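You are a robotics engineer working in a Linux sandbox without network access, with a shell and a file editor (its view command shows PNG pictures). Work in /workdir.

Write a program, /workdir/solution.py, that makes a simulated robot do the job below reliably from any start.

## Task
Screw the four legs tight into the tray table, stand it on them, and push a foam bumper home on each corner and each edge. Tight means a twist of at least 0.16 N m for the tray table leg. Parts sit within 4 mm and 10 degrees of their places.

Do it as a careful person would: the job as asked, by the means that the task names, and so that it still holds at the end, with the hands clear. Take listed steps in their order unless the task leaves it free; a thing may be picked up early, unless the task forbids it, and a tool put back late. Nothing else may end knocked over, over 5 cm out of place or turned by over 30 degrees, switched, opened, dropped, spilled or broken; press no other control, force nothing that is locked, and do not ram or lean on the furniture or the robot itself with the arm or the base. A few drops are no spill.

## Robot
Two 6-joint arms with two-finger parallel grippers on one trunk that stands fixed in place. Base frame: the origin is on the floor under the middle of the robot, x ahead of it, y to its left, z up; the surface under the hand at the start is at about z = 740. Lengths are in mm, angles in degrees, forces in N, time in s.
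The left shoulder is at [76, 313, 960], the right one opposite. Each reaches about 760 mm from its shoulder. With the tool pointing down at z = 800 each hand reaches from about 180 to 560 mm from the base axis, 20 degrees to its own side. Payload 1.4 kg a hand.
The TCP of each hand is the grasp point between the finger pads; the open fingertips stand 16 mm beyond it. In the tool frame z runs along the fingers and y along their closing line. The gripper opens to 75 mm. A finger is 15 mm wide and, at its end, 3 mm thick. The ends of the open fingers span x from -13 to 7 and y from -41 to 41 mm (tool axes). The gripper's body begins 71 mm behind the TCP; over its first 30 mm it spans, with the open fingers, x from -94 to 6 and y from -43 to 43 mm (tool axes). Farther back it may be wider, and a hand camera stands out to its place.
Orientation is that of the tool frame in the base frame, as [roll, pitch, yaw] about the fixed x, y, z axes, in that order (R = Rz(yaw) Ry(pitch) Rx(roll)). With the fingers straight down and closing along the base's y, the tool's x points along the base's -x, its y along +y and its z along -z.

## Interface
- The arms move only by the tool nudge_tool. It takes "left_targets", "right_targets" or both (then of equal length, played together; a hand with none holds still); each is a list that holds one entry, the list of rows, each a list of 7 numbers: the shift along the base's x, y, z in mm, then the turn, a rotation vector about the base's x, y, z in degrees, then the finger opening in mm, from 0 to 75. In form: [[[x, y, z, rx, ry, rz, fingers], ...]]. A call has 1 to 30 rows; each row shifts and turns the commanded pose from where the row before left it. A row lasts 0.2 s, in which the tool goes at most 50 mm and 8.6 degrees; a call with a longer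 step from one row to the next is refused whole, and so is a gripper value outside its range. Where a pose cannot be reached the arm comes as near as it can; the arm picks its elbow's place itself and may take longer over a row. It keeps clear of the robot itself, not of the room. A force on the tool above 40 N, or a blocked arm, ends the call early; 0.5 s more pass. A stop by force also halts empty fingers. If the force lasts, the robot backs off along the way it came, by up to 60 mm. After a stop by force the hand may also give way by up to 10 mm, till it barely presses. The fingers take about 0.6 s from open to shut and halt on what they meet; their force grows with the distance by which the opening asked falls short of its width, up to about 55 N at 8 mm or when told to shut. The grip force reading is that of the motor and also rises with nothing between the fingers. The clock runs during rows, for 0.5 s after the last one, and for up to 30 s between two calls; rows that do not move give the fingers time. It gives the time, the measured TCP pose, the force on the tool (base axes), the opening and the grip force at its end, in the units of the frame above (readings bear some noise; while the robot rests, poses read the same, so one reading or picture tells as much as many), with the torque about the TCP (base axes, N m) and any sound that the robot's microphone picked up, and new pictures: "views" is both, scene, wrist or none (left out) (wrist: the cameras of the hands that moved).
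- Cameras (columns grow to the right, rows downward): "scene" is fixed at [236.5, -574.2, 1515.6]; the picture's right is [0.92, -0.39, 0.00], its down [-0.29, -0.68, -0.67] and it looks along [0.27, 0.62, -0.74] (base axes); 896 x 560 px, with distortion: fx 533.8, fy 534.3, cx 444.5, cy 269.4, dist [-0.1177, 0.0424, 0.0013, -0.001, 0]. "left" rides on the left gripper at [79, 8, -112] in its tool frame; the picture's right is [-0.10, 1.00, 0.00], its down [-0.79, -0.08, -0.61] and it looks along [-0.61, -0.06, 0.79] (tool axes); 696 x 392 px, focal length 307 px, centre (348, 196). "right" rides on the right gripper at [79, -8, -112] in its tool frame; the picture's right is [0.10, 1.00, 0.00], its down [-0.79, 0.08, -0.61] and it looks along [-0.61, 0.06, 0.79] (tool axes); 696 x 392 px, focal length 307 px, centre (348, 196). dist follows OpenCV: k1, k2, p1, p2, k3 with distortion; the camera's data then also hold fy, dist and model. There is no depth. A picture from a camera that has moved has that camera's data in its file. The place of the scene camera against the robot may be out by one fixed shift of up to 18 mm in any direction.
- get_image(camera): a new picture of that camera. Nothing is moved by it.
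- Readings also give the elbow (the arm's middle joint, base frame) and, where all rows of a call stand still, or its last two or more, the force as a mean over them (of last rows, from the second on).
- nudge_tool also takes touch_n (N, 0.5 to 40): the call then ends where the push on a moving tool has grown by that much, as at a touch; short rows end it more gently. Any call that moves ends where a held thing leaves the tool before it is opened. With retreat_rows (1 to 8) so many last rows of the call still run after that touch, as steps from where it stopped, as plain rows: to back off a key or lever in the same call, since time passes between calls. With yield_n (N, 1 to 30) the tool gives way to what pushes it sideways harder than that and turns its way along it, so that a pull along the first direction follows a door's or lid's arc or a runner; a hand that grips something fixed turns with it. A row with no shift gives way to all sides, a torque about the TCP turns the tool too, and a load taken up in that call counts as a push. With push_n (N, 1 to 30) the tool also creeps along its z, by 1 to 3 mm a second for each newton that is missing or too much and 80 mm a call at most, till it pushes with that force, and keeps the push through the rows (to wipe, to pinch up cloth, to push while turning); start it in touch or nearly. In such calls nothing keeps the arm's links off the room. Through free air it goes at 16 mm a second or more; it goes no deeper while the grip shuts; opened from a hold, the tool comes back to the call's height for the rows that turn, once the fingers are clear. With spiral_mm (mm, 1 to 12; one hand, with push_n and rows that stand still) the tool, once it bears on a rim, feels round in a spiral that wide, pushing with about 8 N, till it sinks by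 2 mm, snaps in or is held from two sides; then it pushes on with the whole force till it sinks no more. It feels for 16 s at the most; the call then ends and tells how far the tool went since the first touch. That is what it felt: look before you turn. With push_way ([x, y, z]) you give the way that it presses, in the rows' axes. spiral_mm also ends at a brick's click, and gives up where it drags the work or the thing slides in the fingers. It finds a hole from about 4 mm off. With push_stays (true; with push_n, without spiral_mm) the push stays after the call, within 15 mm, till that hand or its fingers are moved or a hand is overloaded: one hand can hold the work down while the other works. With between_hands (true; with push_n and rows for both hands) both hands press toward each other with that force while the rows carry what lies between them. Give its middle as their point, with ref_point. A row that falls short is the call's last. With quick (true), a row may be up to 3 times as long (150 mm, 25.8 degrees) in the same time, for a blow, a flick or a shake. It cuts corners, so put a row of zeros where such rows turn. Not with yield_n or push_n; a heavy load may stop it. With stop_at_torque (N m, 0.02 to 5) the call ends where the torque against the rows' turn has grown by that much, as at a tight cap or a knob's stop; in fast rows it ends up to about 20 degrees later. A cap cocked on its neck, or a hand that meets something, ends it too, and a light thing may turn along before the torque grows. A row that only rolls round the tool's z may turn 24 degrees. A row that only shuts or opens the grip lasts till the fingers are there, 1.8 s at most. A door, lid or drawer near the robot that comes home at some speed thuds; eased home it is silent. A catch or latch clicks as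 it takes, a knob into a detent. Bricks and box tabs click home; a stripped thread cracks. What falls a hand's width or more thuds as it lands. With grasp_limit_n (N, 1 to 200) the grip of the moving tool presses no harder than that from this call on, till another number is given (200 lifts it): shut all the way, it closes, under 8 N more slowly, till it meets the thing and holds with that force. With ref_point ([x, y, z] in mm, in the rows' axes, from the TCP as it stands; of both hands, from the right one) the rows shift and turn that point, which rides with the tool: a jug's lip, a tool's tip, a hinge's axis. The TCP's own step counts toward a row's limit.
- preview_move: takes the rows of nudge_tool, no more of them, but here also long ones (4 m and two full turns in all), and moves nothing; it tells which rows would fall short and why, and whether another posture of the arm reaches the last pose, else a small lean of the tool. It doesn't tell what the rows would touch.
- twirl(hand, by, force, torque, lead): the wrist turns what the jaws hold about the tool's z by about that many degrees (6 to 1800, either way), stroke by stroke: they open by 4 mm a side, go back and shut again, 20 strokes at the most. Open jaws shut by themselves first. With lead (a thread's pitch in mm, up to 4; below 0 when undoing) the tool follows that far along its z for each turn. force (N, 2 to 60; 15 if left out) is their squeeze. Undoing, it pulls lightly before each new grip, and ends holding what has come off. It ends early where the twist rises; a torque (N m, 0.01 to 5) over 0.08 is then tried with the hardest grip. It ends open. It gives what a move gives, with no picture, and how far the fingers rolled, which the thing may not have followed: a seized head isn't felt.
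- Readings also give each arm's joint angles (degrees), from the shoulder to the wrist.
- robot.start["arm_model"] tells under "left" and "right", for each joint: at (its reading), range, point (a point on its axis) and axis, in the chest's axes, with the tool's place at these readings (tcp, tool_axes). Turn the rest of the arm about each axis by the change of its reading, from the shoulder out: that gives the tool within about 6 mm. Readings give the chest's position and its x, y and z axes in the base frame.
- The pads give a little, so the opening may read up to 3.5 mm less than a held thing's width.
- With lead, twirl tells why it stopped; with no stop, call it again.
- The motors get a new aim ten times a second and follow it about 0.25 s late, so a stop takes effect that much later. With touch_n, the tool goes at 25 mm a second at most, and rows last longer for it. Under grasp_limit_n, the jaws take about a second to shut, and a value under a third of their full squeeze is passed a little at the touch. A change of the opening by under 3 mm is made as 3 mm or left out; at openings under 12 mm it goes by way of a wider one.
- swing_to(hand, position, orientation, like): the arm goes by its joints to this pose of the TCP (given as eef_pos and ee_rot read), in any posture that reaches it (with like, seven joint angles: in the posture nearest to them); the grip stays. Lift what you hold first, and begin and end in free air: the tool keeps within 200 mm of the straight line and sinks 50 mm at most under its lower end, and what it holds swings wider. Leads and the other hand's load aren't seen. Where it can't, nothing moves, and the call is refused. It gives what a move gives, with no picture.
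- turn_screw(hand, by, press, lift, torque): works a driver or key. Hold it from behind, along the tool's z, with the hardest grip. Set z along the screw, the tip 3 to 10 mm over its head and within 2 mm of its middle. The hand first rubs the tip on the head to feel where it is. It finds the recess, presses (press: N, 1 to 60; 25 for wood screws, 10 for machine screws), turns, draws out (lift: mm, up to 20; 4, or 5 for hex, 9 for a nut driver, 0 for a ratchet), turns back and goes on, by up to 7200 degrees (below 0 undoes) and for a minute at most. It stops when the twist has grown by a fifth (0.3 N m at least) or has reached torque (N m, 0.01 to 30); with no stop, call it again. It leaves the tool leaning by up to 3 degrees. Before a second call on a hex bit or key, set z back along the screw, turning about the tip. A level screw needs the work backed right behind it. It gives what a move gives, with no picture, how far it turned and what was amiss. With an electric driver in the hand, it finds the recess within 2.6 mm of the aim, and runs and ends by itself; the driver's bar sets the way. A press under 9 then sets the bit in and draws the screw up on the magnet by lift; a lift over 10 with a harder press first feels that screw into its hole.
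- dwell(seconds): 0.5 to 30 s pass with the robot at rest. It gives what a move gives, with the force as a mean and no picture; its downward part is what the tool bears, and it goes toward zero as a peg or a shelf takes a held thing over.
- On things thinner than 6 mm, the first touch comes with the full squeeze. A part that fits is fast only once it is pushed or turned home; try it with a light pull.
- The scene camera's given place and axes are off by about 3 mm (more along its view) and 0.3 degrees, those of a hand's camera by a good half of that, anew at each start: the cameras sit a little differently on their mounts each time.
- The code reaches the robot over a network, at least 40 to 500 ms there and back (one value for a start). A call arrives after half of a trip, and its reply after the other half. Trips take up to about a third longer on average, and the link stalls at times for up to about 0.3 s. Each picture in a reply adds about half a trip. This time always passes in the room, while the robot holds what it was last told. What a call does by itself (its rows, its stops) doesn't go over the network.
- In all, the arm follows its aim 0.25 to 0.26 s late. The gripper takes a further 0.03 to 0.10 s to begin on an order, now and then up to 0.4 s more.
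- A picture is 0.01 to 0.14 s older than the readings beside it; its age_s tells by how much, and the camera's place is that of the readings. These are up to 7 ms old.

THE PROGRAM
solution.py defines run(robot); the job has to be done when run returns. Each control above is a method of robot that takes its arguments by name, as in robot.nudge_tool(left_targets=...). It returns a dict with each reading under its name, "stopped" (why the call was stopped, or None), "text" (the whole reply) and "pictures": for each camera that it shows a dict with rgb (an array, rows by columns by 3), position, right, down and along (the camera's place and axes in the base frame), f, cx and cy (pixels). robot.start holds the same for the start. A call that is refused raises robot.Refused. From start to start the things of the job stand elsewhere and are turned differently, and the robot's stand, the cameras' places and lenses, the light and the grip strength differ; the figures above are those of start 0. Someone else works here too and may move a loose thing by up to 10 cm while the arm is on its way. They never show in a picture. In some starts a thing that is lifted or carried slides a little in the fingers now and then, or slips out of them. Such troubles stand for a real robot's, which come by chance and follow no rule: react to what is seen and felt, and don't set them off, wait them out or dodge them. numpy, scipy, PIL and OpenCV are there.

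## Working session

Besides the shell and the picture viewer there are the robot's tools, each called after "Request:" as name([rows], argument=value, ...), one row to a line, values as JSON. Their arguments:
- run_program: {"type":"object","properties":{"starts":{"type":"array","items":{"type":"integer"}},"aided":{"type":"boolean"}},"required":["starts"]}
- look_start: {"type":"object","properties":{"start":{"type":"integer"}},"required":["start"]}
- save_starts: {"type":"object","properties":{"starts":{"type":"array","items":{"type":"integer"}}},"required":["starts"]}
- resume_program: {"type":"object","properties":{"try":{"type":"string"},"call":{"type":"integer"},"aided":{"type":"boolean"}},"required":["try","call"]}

Start 0 reads:
time: 0.0
left_eef_pos: [242.6, 483.7, 1001.4]
left_ee_rot: [179.6, 0.3, -179.2]
left_ft_force: [-0.4, 0.1, 0.0]
left_ft_torque: [0.02, 0.0, -0.02]
left_grip_width: 75.0
left_finger_force: 0.0
left_joint angles: [-39.0, 4.0, 0.0, 95.5, 80.0, 90.1, -38.2]
left_elbow: [90.1, 323.9, 1223.1]
right_eef_pos: [266.4, -54.4, 961.2]
right_ee_rot: [-179.9, 0.3, -179.1]
right_ft_force: [0.5, -0.1, 0.4]
right_ft_torque: [0.0, -0.01, -0.02]
right_grip_width: 75.0
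right_finger_force: 0.0
right_joint angles: [44.6, 17.3, 0.0, 88.9, 73.7, 90.2, 43.7]
right_elbow: [129.8, -231.1, 1212.0]
chest position: [-0.0, -0.1, 959.8]
chest axes: [[1.0, 0.0, 0.0], [0.0, 1.0, 0.0], [0.0, 0.0, 1.0]]
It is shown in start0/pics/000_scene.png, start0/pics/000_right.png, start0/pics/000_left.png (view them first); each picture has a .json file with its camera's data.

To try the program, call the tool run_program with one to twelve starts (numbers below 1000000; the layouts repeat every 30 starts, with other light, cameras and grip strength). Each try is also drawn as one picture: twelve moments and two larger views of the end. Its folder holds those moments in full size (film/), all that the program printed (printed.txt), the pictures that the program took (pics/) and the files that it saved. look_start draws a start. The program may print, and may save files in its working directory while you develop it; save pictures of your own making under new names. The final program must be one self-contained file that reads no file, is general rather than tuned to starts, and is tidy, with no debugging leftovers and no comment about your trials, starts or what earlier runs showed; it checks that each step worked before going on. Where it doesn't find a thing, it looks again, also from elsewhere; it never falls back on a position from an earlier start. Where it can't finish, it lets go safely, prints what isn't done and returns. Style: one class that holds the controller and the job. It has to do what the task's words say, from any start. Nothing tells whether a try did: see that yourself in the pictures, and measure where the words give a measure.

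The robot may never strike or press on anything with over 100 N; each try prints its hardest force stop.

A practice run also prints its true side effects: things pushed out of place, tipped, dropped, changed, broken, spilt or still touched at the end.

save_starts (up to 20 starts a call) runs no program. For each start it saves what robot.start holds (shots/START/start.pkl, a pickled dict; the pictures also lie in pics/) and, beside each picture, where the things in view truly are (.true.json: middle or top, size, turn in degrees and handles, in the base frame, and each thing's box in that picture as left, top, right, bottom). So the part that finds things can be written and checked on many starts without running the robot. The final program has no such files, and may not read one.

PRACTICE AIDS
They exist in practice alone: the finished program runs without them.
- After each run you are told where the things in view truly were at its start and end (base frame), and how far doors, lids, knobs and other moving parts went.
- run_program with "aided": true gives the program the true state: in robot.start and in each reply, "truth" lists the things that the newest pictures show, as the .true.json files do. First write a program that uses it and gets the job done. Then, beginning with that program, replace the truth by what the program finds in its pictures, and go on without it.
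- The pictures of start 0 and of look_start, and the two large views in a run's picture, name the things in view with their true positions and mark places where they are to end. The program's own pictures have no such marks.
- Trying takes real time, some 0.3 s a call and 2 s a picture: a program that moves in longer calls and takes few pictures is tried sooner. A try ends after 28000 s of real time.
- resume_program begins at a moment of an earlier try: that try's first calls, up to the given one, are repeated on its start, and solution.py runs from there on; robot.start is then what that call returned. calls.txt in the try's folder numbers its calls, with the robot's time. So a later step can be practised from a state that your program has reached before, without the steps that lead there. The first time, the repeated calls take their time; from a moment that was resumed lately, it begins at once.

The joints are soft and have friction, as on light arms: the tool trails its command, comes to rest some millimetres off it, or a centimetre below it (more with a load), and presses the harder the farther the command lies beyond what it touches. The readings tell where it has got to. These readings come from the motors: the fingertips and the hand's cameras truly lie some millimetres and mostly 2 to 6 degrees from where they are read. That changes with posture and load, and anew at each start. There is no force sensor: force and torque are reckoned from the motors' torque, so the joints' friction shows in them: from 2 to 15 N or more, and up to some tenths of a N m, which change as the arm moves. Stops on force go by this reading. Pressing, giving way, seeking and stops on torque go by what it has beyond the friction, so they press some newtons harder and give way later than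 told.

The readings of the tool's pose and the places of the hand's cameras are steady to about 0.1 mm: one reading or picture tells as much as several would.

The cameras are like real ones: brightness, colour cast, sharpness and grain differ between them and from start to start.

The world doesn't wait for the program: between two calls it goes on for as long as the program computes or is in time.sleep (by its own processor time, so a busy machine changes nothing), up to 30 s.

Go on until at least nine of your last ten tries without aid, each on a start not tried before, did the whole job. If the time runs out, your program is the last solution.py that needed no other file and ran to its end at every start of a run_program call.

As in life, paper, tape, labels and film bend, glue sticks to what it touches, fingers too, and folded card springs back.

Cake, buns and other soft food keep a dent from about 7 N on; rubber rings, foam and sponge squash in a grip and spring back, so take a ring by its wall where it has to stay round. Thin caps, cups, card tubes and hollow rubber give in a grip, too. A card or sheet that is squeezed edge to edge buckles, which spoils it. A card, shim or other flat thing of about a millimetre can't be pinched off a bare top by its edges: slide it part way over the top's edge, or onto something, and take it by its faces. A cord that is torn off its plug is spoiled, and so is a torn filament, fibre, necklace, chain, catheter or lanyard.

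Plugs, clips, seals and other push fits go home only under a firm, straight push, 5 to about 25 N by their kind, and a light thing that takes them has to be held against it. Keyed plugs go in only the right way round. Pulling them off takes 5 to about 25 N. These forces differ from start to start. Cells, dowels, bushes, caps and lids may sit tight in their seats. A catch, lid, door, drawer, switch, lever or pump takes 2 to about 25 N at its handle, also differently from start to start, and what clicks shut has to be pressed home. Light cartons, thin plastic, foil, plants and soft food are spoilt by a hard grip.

```bash
cd /workdir; ls -laR . | head -50; cat start0/pics/*.json; nproc; free -g; python3 -V; pip list 2>/dev/null
```

```text
.:
total 16
drwxr-xr-x  4 agent agent 4096 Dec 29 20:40 .
drwxr-xr-x 22 root  root  4096 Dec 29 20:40 ..
drwxr-xr-x  2 agent agent 4096 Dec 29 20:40 pics
drwxr-xr-x  3 agent agent 4096 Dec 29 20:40 start0

./pics:
total 8
drwxr-xr-x 2 agent agent 4096 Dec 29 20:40 .
drwxr-xr-x 4 agent agent 4096 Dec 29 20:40 ..

./start0:
total 12
drwxr-xr-x 3 agent agent 4096 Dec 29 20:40 .
drwxr-xr-x 4 agent agent 4096 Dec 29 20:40 ..
drwxr-xr-x 2 agent agent 4096 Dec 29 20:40 pics

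./start0/pics:
total 1416
drwxr-xr-x 2 agent agent   4096 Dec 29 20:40 .
drwxr-xr-x 3 agent agent   4096 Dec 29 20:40 ..
-rw-r--r-- 1 agent agent    197 Jan  1  1970 000_left.json
-rw-r--r-- 1 agent agent 414088 Jan  1  1970 000_left.png
-rw-r--r-- 1 agent agent    196 Jan  1  1970 000_right.json
-rw-r--r-- 1 agent agent 413392 Jan  1  1970 000_right.png
-rw-r--r-- 1 agent agent    274 Jan  1  1970 000_scene.json
-rw-r--r-- 1 agent agent 596217 Jan  1  1970 000_scene.png
{"position": [163.2, 489.8, 1113.8], "right": [0.0841, 0.9964, 0.0071], "down": [0.7843, -0.0706, 0.6163], "along": [0.6146, -0.0462, -0.7875], "f": 306.7, "cx": 348.0, "cy": 196.0, "age_s": 0.019}{"position": [186.8, -63.0, 1073.4], "right": [-0.1118, 0.9938, -0.0023], "down": [0.7826, 0.0894, 0.616], "along": [0.6124, 0.0672, -0.7877], "f": 306.7, "cx": 348.0, "cy": 196.0, "age_s": 0.046}{"position": [236.5, -574.2, 1515.6], "right": [0.919, -0.3941, 0.0], "down": [-0.2913, -0.6793, -0.6736], "along": [0.2655, 0.6191, -0.7391], "f": 533.8, "cx": 444.5, "cy": 269.4, "fy": 534.3, "dist": [-0.1177, 0.0424, 0.0013, -0.001, 0], "model": "radial", "age_s": 0.076}2
               total        used        free      shared  buff/cache   available
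Mem:               3           0           3           0           0           3
Swap:              0           0           0
Python 3.13.15
```

View /workdir/start0/pics/000_scene.png

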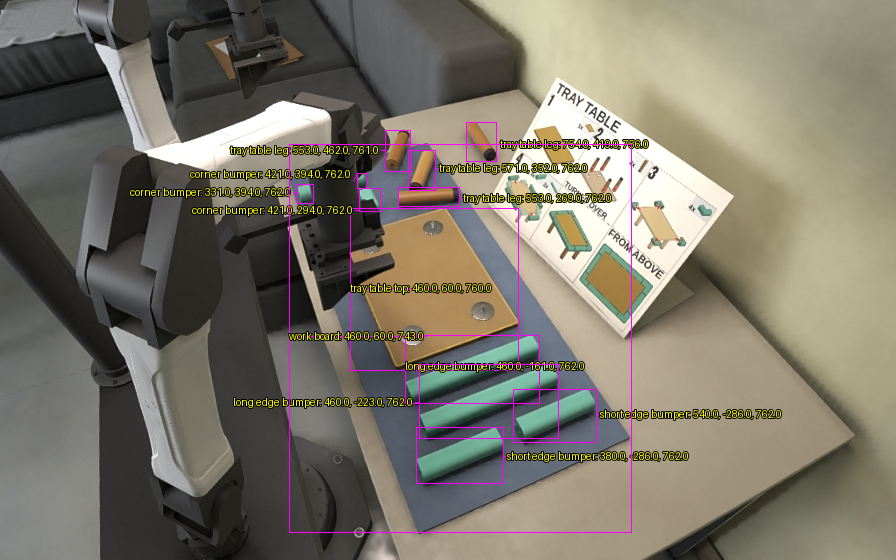

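View /workdir/start0/pics/000_right.png

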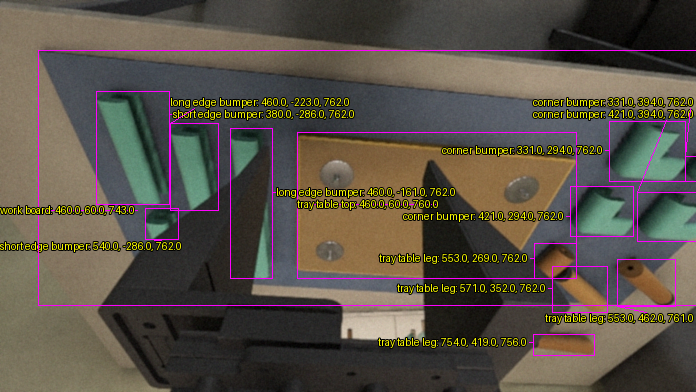

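View /workdir/start0/pics/000_left.png

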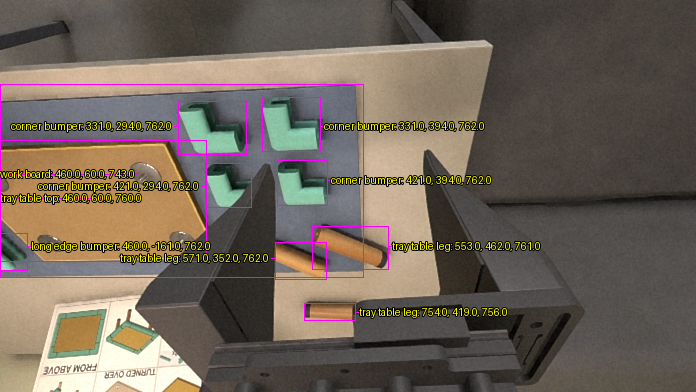

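Request:
save_starts(starts=[0,1,2,3,4,5,6,7,8,9,10,11,12,13,14,15,16,17,18,19])

```text
shots/0: start.pkl, pics/000_scene.true.json, pics/000_right.true.json, pics/000_left.true.json
shots/1: start.pkl, pics/000_scene.true.json, pics/000_right.true.json, pics/000_left.true.json
shots/2: start.pkl, pics/000_scene.true.json, pics/000_right.true.json, pics/000_left.true.json
shots/3: start.pkl, pics/000_scene.true.json, pics/000_right.true.json, pics/000_left.true.json
shots/4: start.pkl, pics/000_scene.true.json, pics/000_right.true.json, pics/000_left.true.json
shots/5: start.pkl, pics/000_scene.true.json, pics/000_right.true.json, pics/000_left.true.json
shots/6: start.pkl, pics/000_scene.true.json, pics/000_right.true.json, pics/000_left.true.json
shots/7: start.pkl, pics/000_scene.true.json, pics/000_right.true.json, pics/000_left.true.json
shots/8: start.pkl, pics/000_scene.true.json, pics/000_right.true.json, pics/000_left.true.json
shots/9: start.pkl, pics/000_scene.true.json, pics/000_right.true.json, pics/000_left.true.json
shots/10: start.pkl, pics/000_scene.true.json, pics/000_right.true.json, pics/000_left.true.json
shots/11: start.pkl, pics/000_scene.true.json, pics/000_right.true.json, pics/000_left.true.json
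shots/12: start.pkl, pics/000_scene.true.json, pics/000_right.true.json, pics/000_left.true.json
shots/13: start.pkl, pics/000_scene.true.json, pics/000_right.true.json, pics/000_left.true.json
shots/14: start.pkl, pics/000_scene.true.json, pics/000_right.true.json, pics/000_left.true.json
shots/15: start.pkl, pics/000_scene.true.json, pics/000_right.true.json, pics/000_left.true.json
shots/16: start.pkl, pics/000_scene.true.json, pics/000_right.true.json, pics/000_left.true.json
shots/17: start.pkl, pics/000_scene.true.json, pics/000_right.true.json, pics/000_left.true.json
shots/18: start.pkl, pics/000_scene.true.json, pics/000_right.true.json, pics/000_left.true.json
shots/19: start.pkl, pics/000_scene.true.json, pics/000_right.true.json, pics/000_left.true.json
```

Request:
look_start(start=1)

```text
time: 0.0
left_eef_pos: [251.7, 473.8, 960.5]
left_ee_rot: [179.8, -0.8, -179.2]
left_ft_force: [-0.2, -0.4, 0.1]
left_ft_torque: [0.0, 0.0, -0.01]
left_grip_width: 75.0
left_finger_force: 0.0
left_joint angles: [-36.2, 5.3, 0.0, 103.7, 71.6, 90.6, -35.4]
left_elbow: [96.0, 325.9, 1222.9]
right_eef_pos: [312.7, -116.9, 993.3]
right_ee_rot: [-179.8, 0.2, -179.2]
right_ft_force: [-1.1, -0.1, -0.4]
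right_ft_torque: [-0.03, 0.03, -0.01]
right_grip_width: 75.0
right_finger_force: 0.0
right_joint angles: [31.9, 17.0, 0.0, 81.9, 81.0, 90.3, 31.1]
right_elbow: [142.1, -249.0, 1212.0]
chest position: [0.1, 0.0, 960.0]
chest axes: [[1.0, 0.0, 0.0], [0.0, 1.0, 0.0], [0.0, 0.0, 1.0]]
pictures: runs/002_start1/pics/000_scene.png, runs/002_start1/pics/000_right.png, runs/002_start1/pics/000_left.png
```

```bash
cd /workdir; ls -R shots/0 runs; cat shots/0/pics/*.true.json; python3 -c "
import pickle
d=pickle.load(open('shots/0/start.pkl','rb'))
for k,v in d.items():
    if k=='pictures':
        for c,p in v.items(): print(c,{a:(b if a!='rgb' else b.shape) for a,b in p.items()})
    else: print(k,v)
"; python3 -c "
import numpy,scipy,cv2,PIL;print(numpy.__version__,scipy.__version__,cv2.__version__,PIL.__version__)
import matplotlib"
```

```text
runs:
002_start1

runs/002_start1:
pics

runs/002_start1/pics:
000_left.json
000_left.png
000_right.json
000_right.png
000_scene.json
000_scene.png

shots/0:
pics
start.pkl

shots/0/pics:
000_left.json
000_left.png
000_left.true.json
000_right.json
000_right.png
000_right.true.json
000_scene.json
000_scene.png
000_scene.true.json
{"time_s": 0.0, "things": [{"name": "tray table top", "centre": [460.0, 60.0, 760.0], "size": [330.0, 230.0, 28.0], "yaw": -90.0, "tilt": 0, "foot_top_z": [746.0, 774.0], "box": [0, 140, 206, 261]}, {"name": "tray table leg", "centre": [553.0, 462.0, 761.0], "size": [32.0, 32.0, 130.0], "yaw": -27.0, "tilt": 91, "foot_top_z": [741.0, 781.0], "box": [312, 226, 388, 269]}, {"name": "tray table leg", "centre": [754.0, 419.0, 756.0], "size": [32.0, 32.0, 130.0], "yaw": -5.0, "tilt": 91, "foot_top_z": [734.0, 777.0], "box": [304, 303, 355, 320]}, {"name": "tray table leg", "centre": [553.0, 269.0, 762.0], "size":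 [32.0, 32.0, 130.0], "yaw": -94.0, "tilt": 91, "foot_top_z": [744.0, 779.0]}, {"name": "tray table leg", "centre": [571.0, 352.0, 762.0], "size": [32.0, 32.0, 130.0], "yaw": -36.0, "tilt": 91, "foot_top_z": [739.0, 784.0], "box": [275, 242, 326, 279]}, {"name": "corner bumper", "centre": [421.0, 294.0, 762.0], "size": [85.0, 33.0, 60.0], "yaw": 45.0, "tilt": 90, "foot_top_z": [746.0, 779.0], "box": [205, 163, 251, 207]}, {"name": "corner bumper", "centre": [421.0, 394.0, 762.0], "size": [85.0, 33.0, 60.0], "yaw": 45.0, "tilt": 90, "foot_top_z": [746.0, 779.0], "box": [277, 160, 327, 205]}, {"name": "corner bumper", "centre": [331.0, 294.0, 762.0], "size": [85.0, 33.0, 60.0], "yaw": 45.0, "tilt": 90, "foot_top_z": [746.0, 779.0], "box": [178, 101, 246, 154]}, {"name": "corner bumper", "centre": [331.0, 394.0, 762.0], "size": [85.0, 33.0, 60.0], "yaw": 45.0, "tilt": 90, "foot_top_z": [746.0, 779.0], "box": [262, 97, 320, 151]}, {"name": "long edge bumper", "centre": [460.0, -161.0, 762.0], "size": [226.0, 33.0, 30.0], "yaw": 0.0, "tilt": 92, "foot_top_z": [745.0, 779.0], "box": [0, 233, 27, 270]}, {"name": "short edge bumper", "centre": [380.0, -286.0, 762.0], "size": [126.0, 33.0, 30.0], "yaw": 0.0, "tilt": 92, "foot_top_z": [745.0, 779.0]}, {"name": "long edge bumper", "centre": [460.0, -223.0, 762.0], "size": [226.0, 33.0, 30.0], "yaw": 0.0, "tilt": 92, "foot_top_z": [745.0, 779.0]}, {"name": "short edge bumper", "centre": [540.0, -286.0, 762.0], "size": [126.0, 33.0, 30.0], "yaw": 0.0, "tilt": 92, "foot_top_z": [745.0, 779.0]}, {"name": "work board", "centre": [460.0, 60.0, 743.0], "size": [840.0, 350.0, 6.0], "yaw": -90.0, "tilt": 0, "foot_top_z": [740.0, 746.0], "box": [0, 84, 363, 277]}]}{"time_s": 0.0, "things": [{"name": "tray table top", "centre": [460.0, 60.0,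 760.0], "size": [330.0, 230.0, 28.0], "yaw": -90.0, "tilt": 0, "foot_top_z": [746.0, 774.0], "box": [297, 132, 576, 278]}, {"name": "tray table leg", "centre": [553.0, 462.0, 761.0], "size": [32.0, 32.0, 130.0], "yaw": -27.0, "tilt": 91, "foot_top_z": [741.0, 781.0], "box": [617, 259, 675, 306]}, {"name": "tray table leg", "centre": [754.0, 419.0, 756.0], "size": [32.0, 32.0, 130.0], "yaw": -5.0, "tilt": 91, "foot_top_z": [734.0, 777.0], "box": [533, 334, 594, 355]}, {"name": "tray table leg", "centre": [553.0, 269.0, 762.0], "size": [32.0, 32.0, 130.0], "yaw": -94.0, "tilt": 91, "foot_top_z": [744.0, 779.0], "box": [534, 243, 576, 278]}, {"name": "tray table leg", "centre": [571.0, 352.0, 762.0], "size": [32.0, 32.0, 130.0], "yaw": -36.0, "tilt": 91, "foot_top_z": [739.0, 784.0], "box": [552, 266, 607, 312]}, {"name": "corner bumper", "centre": [421.0, 294.0, 762.0], "size": [85.0, 33.0, 60.0], "yaw": 45.0, "tilt": 90, "foot_top_z": [746.0, 779.0], "box": [570, 186, 633, 236]}, {"name": "corner bumper", "centre": [421.0, 394.0, 762.0], "size": [85.0, 33.0, 60.0], "yaw": 45.0, "tilt": 90, "foot_top_z": [746.0, 779.0], "box": [637, 192, 696, 241]}, {"name": "corner bumper", "centre": [331.0, 294.0, 762.0], "size": [85.0, 33.0, 60.0], "yaw": 45.0, "tilt": 90, "foot_top_z": [746.0, 779.0], "box": [609, 121, 685, 181]}, {"name": "corner bumper", "centre": [331.0, 394.0, 762.0], "size": [85.0, 33.0, 60.0], "yaw": 45.0, "tilt": 90, "foot_top_z": [746.0, 779.0], "box": [685, 156, 696, 181]}, {"name": "long edge bumper", "centre": [460.0, -161.0, 762.0], "size": [226.0, 33.0, 30.0], "yaw": 0.0, "tilt": 92, "foot_top_z": [745.0, 779.0], "box": [230, 128, 272, 278]}, {"name": "short edge bumper", "centre": [380.0, -286.0, 762.0], "size": [126.0, 33.0, 30.0], "yaw": 0.0, "tilt": 92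, "foot_top_z": [745.0, 779.0], "box": [96, 91, 169, 204]}, {"name": "long edge bumper", "centre": [460.0, -223.0, 762.0], "size": [226.0, 33.0, 30.0], "yaw": 0.0, "tilt": 92, "foot_top_z": [745.0, 779.0], "box": [170, 123, 218, 210]}, {"name": "short edge bumper", "centre": [540.0, -286.0, 762.0], "size": [126.0, 33.0, 30.0], "yaw": 0.0, "tilt": 92, "foot_top_z": [745.0, 779.0], "box": [145, 208, 178, 239]}, {"name": "work board", "centre": [460.0, 60.0, 743.0], "size": [840.0, 350.0, 6.0], "yaw": -90.0, "tilt": 0, "foot_top_z": [740.0, 746.0], "box": [38, 50, 696, 305]}]}{"time_s": 0.0, "things": [{"name": "tray table top", "centre": [460.0, 60.0, 760.0], "size": [330.0, 230.0, 28.0], "yaw": -90.0, "tilt": 0, "foot_top_z": [746.0, 774.0], "box": [350, 208, 518, 370]}, {"name": "tray table leg", "centre": [553.0, 462.0, 761.0], "size": [32.0, 32.0, 130.0], "yaw": -27.0, "tilt": 91, "foot_top_z": [741.0, 781.0], "box": [385, 130, 410, 171]}, {"name": "tray table leg", "centre": [754.0, 419.0, 756.0], "size": [32.0, 32.0, 130.0], "yaw": -5.0, "tilt": 91, "foot_top_z": [734.0, 777.0], "box": [466, 122, 496, 161]}, {"name": "tray table leg", "centre": [553.0, 269.0, 762.0], "size": [32.0, 32.0, 130.0], "yaw": -94.0, "tilt": 91, "foot_top_z": [744.0, 779.0], "box": [398, 187, 459, 206]}, {"name": "tray table leg", "centre": [571.0, 352.0, 762.0], "size": [32.0, 32.0, 130.0], "yaw": -36.0, "tilt": 91, "foot_top_z": [739.0, 784.0], "box": [408, 150, 435, 190]}, {"name": "corner bumper", "centre": [421.0, 294.0, 762.0], "size": [85.0, 33.0, 60.0], "yaw": 45.0, "tilt": 90, "foot_top_z": [746.0, 779.0], "box": [359, 188, 380, 211]}, {"name": "corner bumper", "centre": [421.0, 394.0, 762.0], "size": [85.0, 33.0, 60.0], "yaw": 45.0, "tilt": 90, "foot_top_z": [746.0, 779.0], "box":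 [357, 173, 366, 188]}, {"name": "corner bumper", "centre": [331.0, 294.0, 762.0], "size": [85.0, 33.0, 60.0], "yaw": 45.0, "tilt": 90, "foot_top_z": [746.0, 779.0]}, {"name": "corner bumper", "centre": [331.0, 394.0, 762.0], "size": [85.0, 33.0, 60.0], "yaw": 45.0, "tilt": 90, "foot_top_z": [746.0, 779.0], "box": [297, 184, 313, 203]}, {"name": "long edge bumper", "centre": [460.0, -161.0, 762.0], "size": [226.0, 33.0, 30.0], "yaw": 0.0, "tilt": 92, "foot_top_z": [745.0, 779.0], "box": [405, 335, 539, 403]}, {"name": "short edge bumper", "centre": [380.0, -286.0, 762.0], "size": [126.0, 33.0, 30.0], "yaw": 0.0, "tilt": 92, "foot_top_z": [745.0, 779.0], "box": [416, 427, 503, 483]}, {"name": "long edge bumper", "centre": [460.0, -223.0, 762.0], "size": [226.0, 33.0, 30.0], "yaw": 0.0, "tilt": 92, "foot_top_z": [745.0, 779.0], "box": [419, 364, 558, 438]}, {"name": "short edge bumper", "centre": [540.0, -286.0, 762.0], "size": [126.0, 33.0, 30.0], "yaw": 0.0, "tilt": 92, "foot_top_z": [745.0, 779.0], "box": [513, 389, 596, 442]}, {"name": "work board", "centre": [460.0, 60.0, 743.0], "size": [840.0, 350.0, 6.0], "yaw": -90.0, "tilt": 0, "foot_top_z": [740.0, 746.0], "box": [289, 144, 631, 532]}]}stopped None
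text time: 0.0
left_eef_pos: [242.6, 483.7, 1001.4]
left_ee_rot: [179.6, 0.3, -179.2]
left_ft_force: [-0.4, 0.1, 0.0]
left_ft_torque: [0.02, 0.0, -0.02]
left_grip_width: 75.0
left_finger_force: 0.0
left_joint angles: [-39.0, 4.0, 0.0, 95.5, 80.0, 90.1, -38.2]
left_elbow: [90.1, 323.9, 1223.1]
right_eef_pos: [266.4, -54.4, 961.2]
right_ee_rot: [-179.9, 0.3, -179.1]
right_ft_force: [0.5, -0.1, 0.4]
right_ft_torque: [0.0, -0.01, -0.02]
right_grip_width: 75.0
right_finger_force: 0.0
right_joint angles: [44.6, 17.3, 0.0, 88.9, 73.7, 90.2, 43.7]
right_elbow: [129.8, -231.1, 1212.0]
chest position: [-0.0, -0.1, 959.8]
chest axes: [[1.0, 0.0, 0.0], [0.0, 1.0, 0.0], [0.0, 0.0, 1.0]]
time 0.0
left_eef_pos [242.6, 483.7, 1001.4]
left_ee_rot [179.6, 0.3, -179.2]
left_ft_force [-0.4, 0.1, 0.0]
left_ft_torque [0.02, 0.0, -0.02]
left_grip_width 75.0
left_finger_force 0.0
left_joint angles [-39.0, 4.0, 0.0, 95.5, 80.0, 90.1, -38.2]
left_elbow [90.1, 323.9, 1223.1]
right_eef_pos [266.4, -54.4, 961.2]
right_ee_rot [-179.9, 0.3, -179.1]
right_ft_force [0.5, -0.1, 0.4]
right_ft_torque [0.0, -0.01, -0.02]
right_grip_width 75.0
right_finger_force 0.0
right_joint angles [44.6, 17.3, 0.0, 88.9, 73.7, 90.2, 43.7]
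right_elbow [129.8, -231.1, 1212.0]
chest position [-0.0, -0.1, 959.8]
chest axes [[1.0, 0.0, 0.0], [0.0, 1.0, 0.0], [0.0, 0.0, 1.0]]
scene {'position': array([ 236.5, -574.2, 1515.6]), 'right': array([ 0.919 , -0.3941,  0.    ]), 'down': array([-0.2913, -0.6793, -0.6736]), 'along': array([ 0.2655,  0.6191, -0.7391]), 'f': 533.8, 'cx': 444.5, 'cy': 269.4, 'fy': 534.3, 'dist': array([-0.1177,  0.0424,  0.0013, -0.001 ,  0.    ]), 'model': 'radial', 'age_s': 0.076, 'rgb': (560, 896, 3)}
right {'position': array([ 186.8,  -63. , 1073.4]), 'right': array([-0.1118,  0.9938, -0.0023]), 'down': array([0.7826, 0.0894, 0.616 ]), 'along': array([ 0.6124,  0.0672, -0.7877]), 'f': 306.7, 'cx': 348.0, 'cy': 196.0, 'age_s': 0.046, 'rgb': (392, 696, 3)}
left {'position': array([ 163.2,  489.8, 1113.8]), 'right': array([0.0841, 0.9964, 0.0071]), 'down': array([ 0.7843, -0.0706,  0.6163]), 'along': array([ 0.6146, -0.0462, -0.7875]), 'f': 306.7, 'cx': 348.0, 'cy': 196.0, 'age_s': 0.019, 'rgb': (392, 696, 3)}
arm_model {'left': {'at': [-39.03, 4.0, 0.0, 95.52, 79.99, 90.13, -38.21], 'range': [[-148.0, 173.0], [-88.0, 118.0], [0.0, 0.0], [2.0, 175.0], [-88.0, 88.0], [2.0, 178.0], [-118.0, 118.0]], 'point': [[60.0, 300.0, -40.9], [75.6, 312.6, 0.0], [75.6, 312.6, 0.0], [89.9, 324.2, 263.4], [285.3, 482.6, 282.0], [316.4, 507.9, 208.4], [285.9, 483.3, 172.7]], 'axis': [[0.0, 0.0, -1.0], [-0.6297, 0.7768, 0.0], [0.0, 0.0, 0.0], [-0.6297, 0.7768, 0.0], [-0.6297, 0.7768, 0.0], [0.7768, 0.6297, 0.0086], [-0.0053, -0.0071, 1.0]], 'slides': [False, False, False, False, False, False, False], 'tcp': [242.6, 483.6, 41.5], 'tool_axes': [[-0.9999, -0.0142, -0.0054], [-0.0143, 0.9999, 0.0071], [0.0053, 0.0071, -1.0]]}, 'right': {'at': [44.61, 17.27, 0.0, 88.86, 73.7, 90.24, 43.74], 'range': [[-148.0, 173.0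], [-88.0, 118.0], [0.0, 0.0], [2.0, 175.0], [-88.0, 88.0], [2.0, 178.0], [-118.0, 118.0]], 'point': [[60.0, -300.0, -40.9], [74.2, -285.9, 0.0], [74.2, -285.9, 0.0], [130.0, -230.9, 252.1], [309.4, -53.9, 241.7], [337.7, -26.0, 167.8], [309.8, -53.8, 132.4]], 'axis': [[0.0, 0.0, 1.0], [-0.7023, 0.7119, 0.0], [0.0, 0.0, 0.0], [-0.7023, 0.7119, 0.0], [-0.7023, 0.7119, 0.0], [-0.7119, -0.7023, -0.0029], [0.005, -0.0009, -1.0]], 'slides': [False, False, False, False, False, False, False], 'tcp': [266.4, -54.6, 1.2], 'tool_axes': [[-0.9999, -0.0151, -0.005], [-0.0151, 0.9999, -0.001], [0.005, -0.0009, -1.0]]}}
2.3.5 1.16.1 4.12.0 12.3.0Traceback (most recent call last):
  File "<string>", line 3, in <module>
    import matplotlib
ModuleNotFoundError: No module named 'matplotlib'
```

View /workdir/runs/002_start1/pics/000_scene.png

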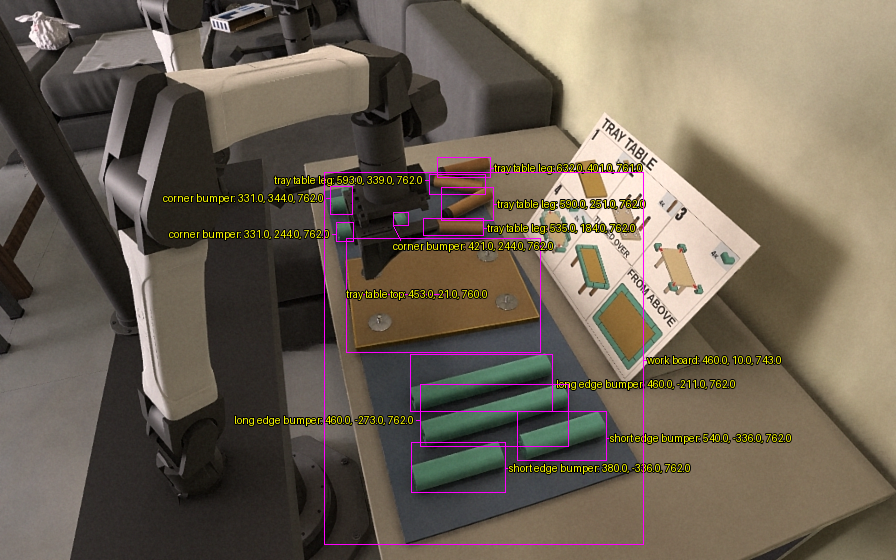

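Request:
save_starts(starts=[20,21,22,23,24,25,26,27,28,29])

```text
shots/20: start.pkl, pics/000_scene.true.json, pics/000_right.true.json, pics/000_left.true.json
shots/21: start.pkl, pics/000_scene.true.json, pics/000_right.true.json, pics/000_left.true.json
shots/22: start.pkl, pics/000_scene.true.json, pics/000_right.true.json, pics/000_left.true.json
shots/23: start.pkl, pics/000_scene.true.json, pics/000_right.true.json, pics/000_left.true.json
shots/24: start.pkl, pics/000_scene.true.json, pics/000_right.true.json, pics/000_left.true.json
shots/25: start.pkl, pics/000_scene.true.json, pics/000_right.true.json, pics/000_left.true.json
shots/26: start.pkl, pics/000_scene.true.json, pics/000_right.true.json, pics/000_left.true.json
shots/27: start.pkl, pics/000_scene.true.json, pics/000_right.true.json, pics/000_left.true.json
shots/28: start.pkl, pics/000_scene.true.json, pics/000_right.true.json, pics/000_left.true.json
shots/29: start.pkl, pics/000_scene.true.json, pics/000_right.true.json, pics/000_left.true.json
```

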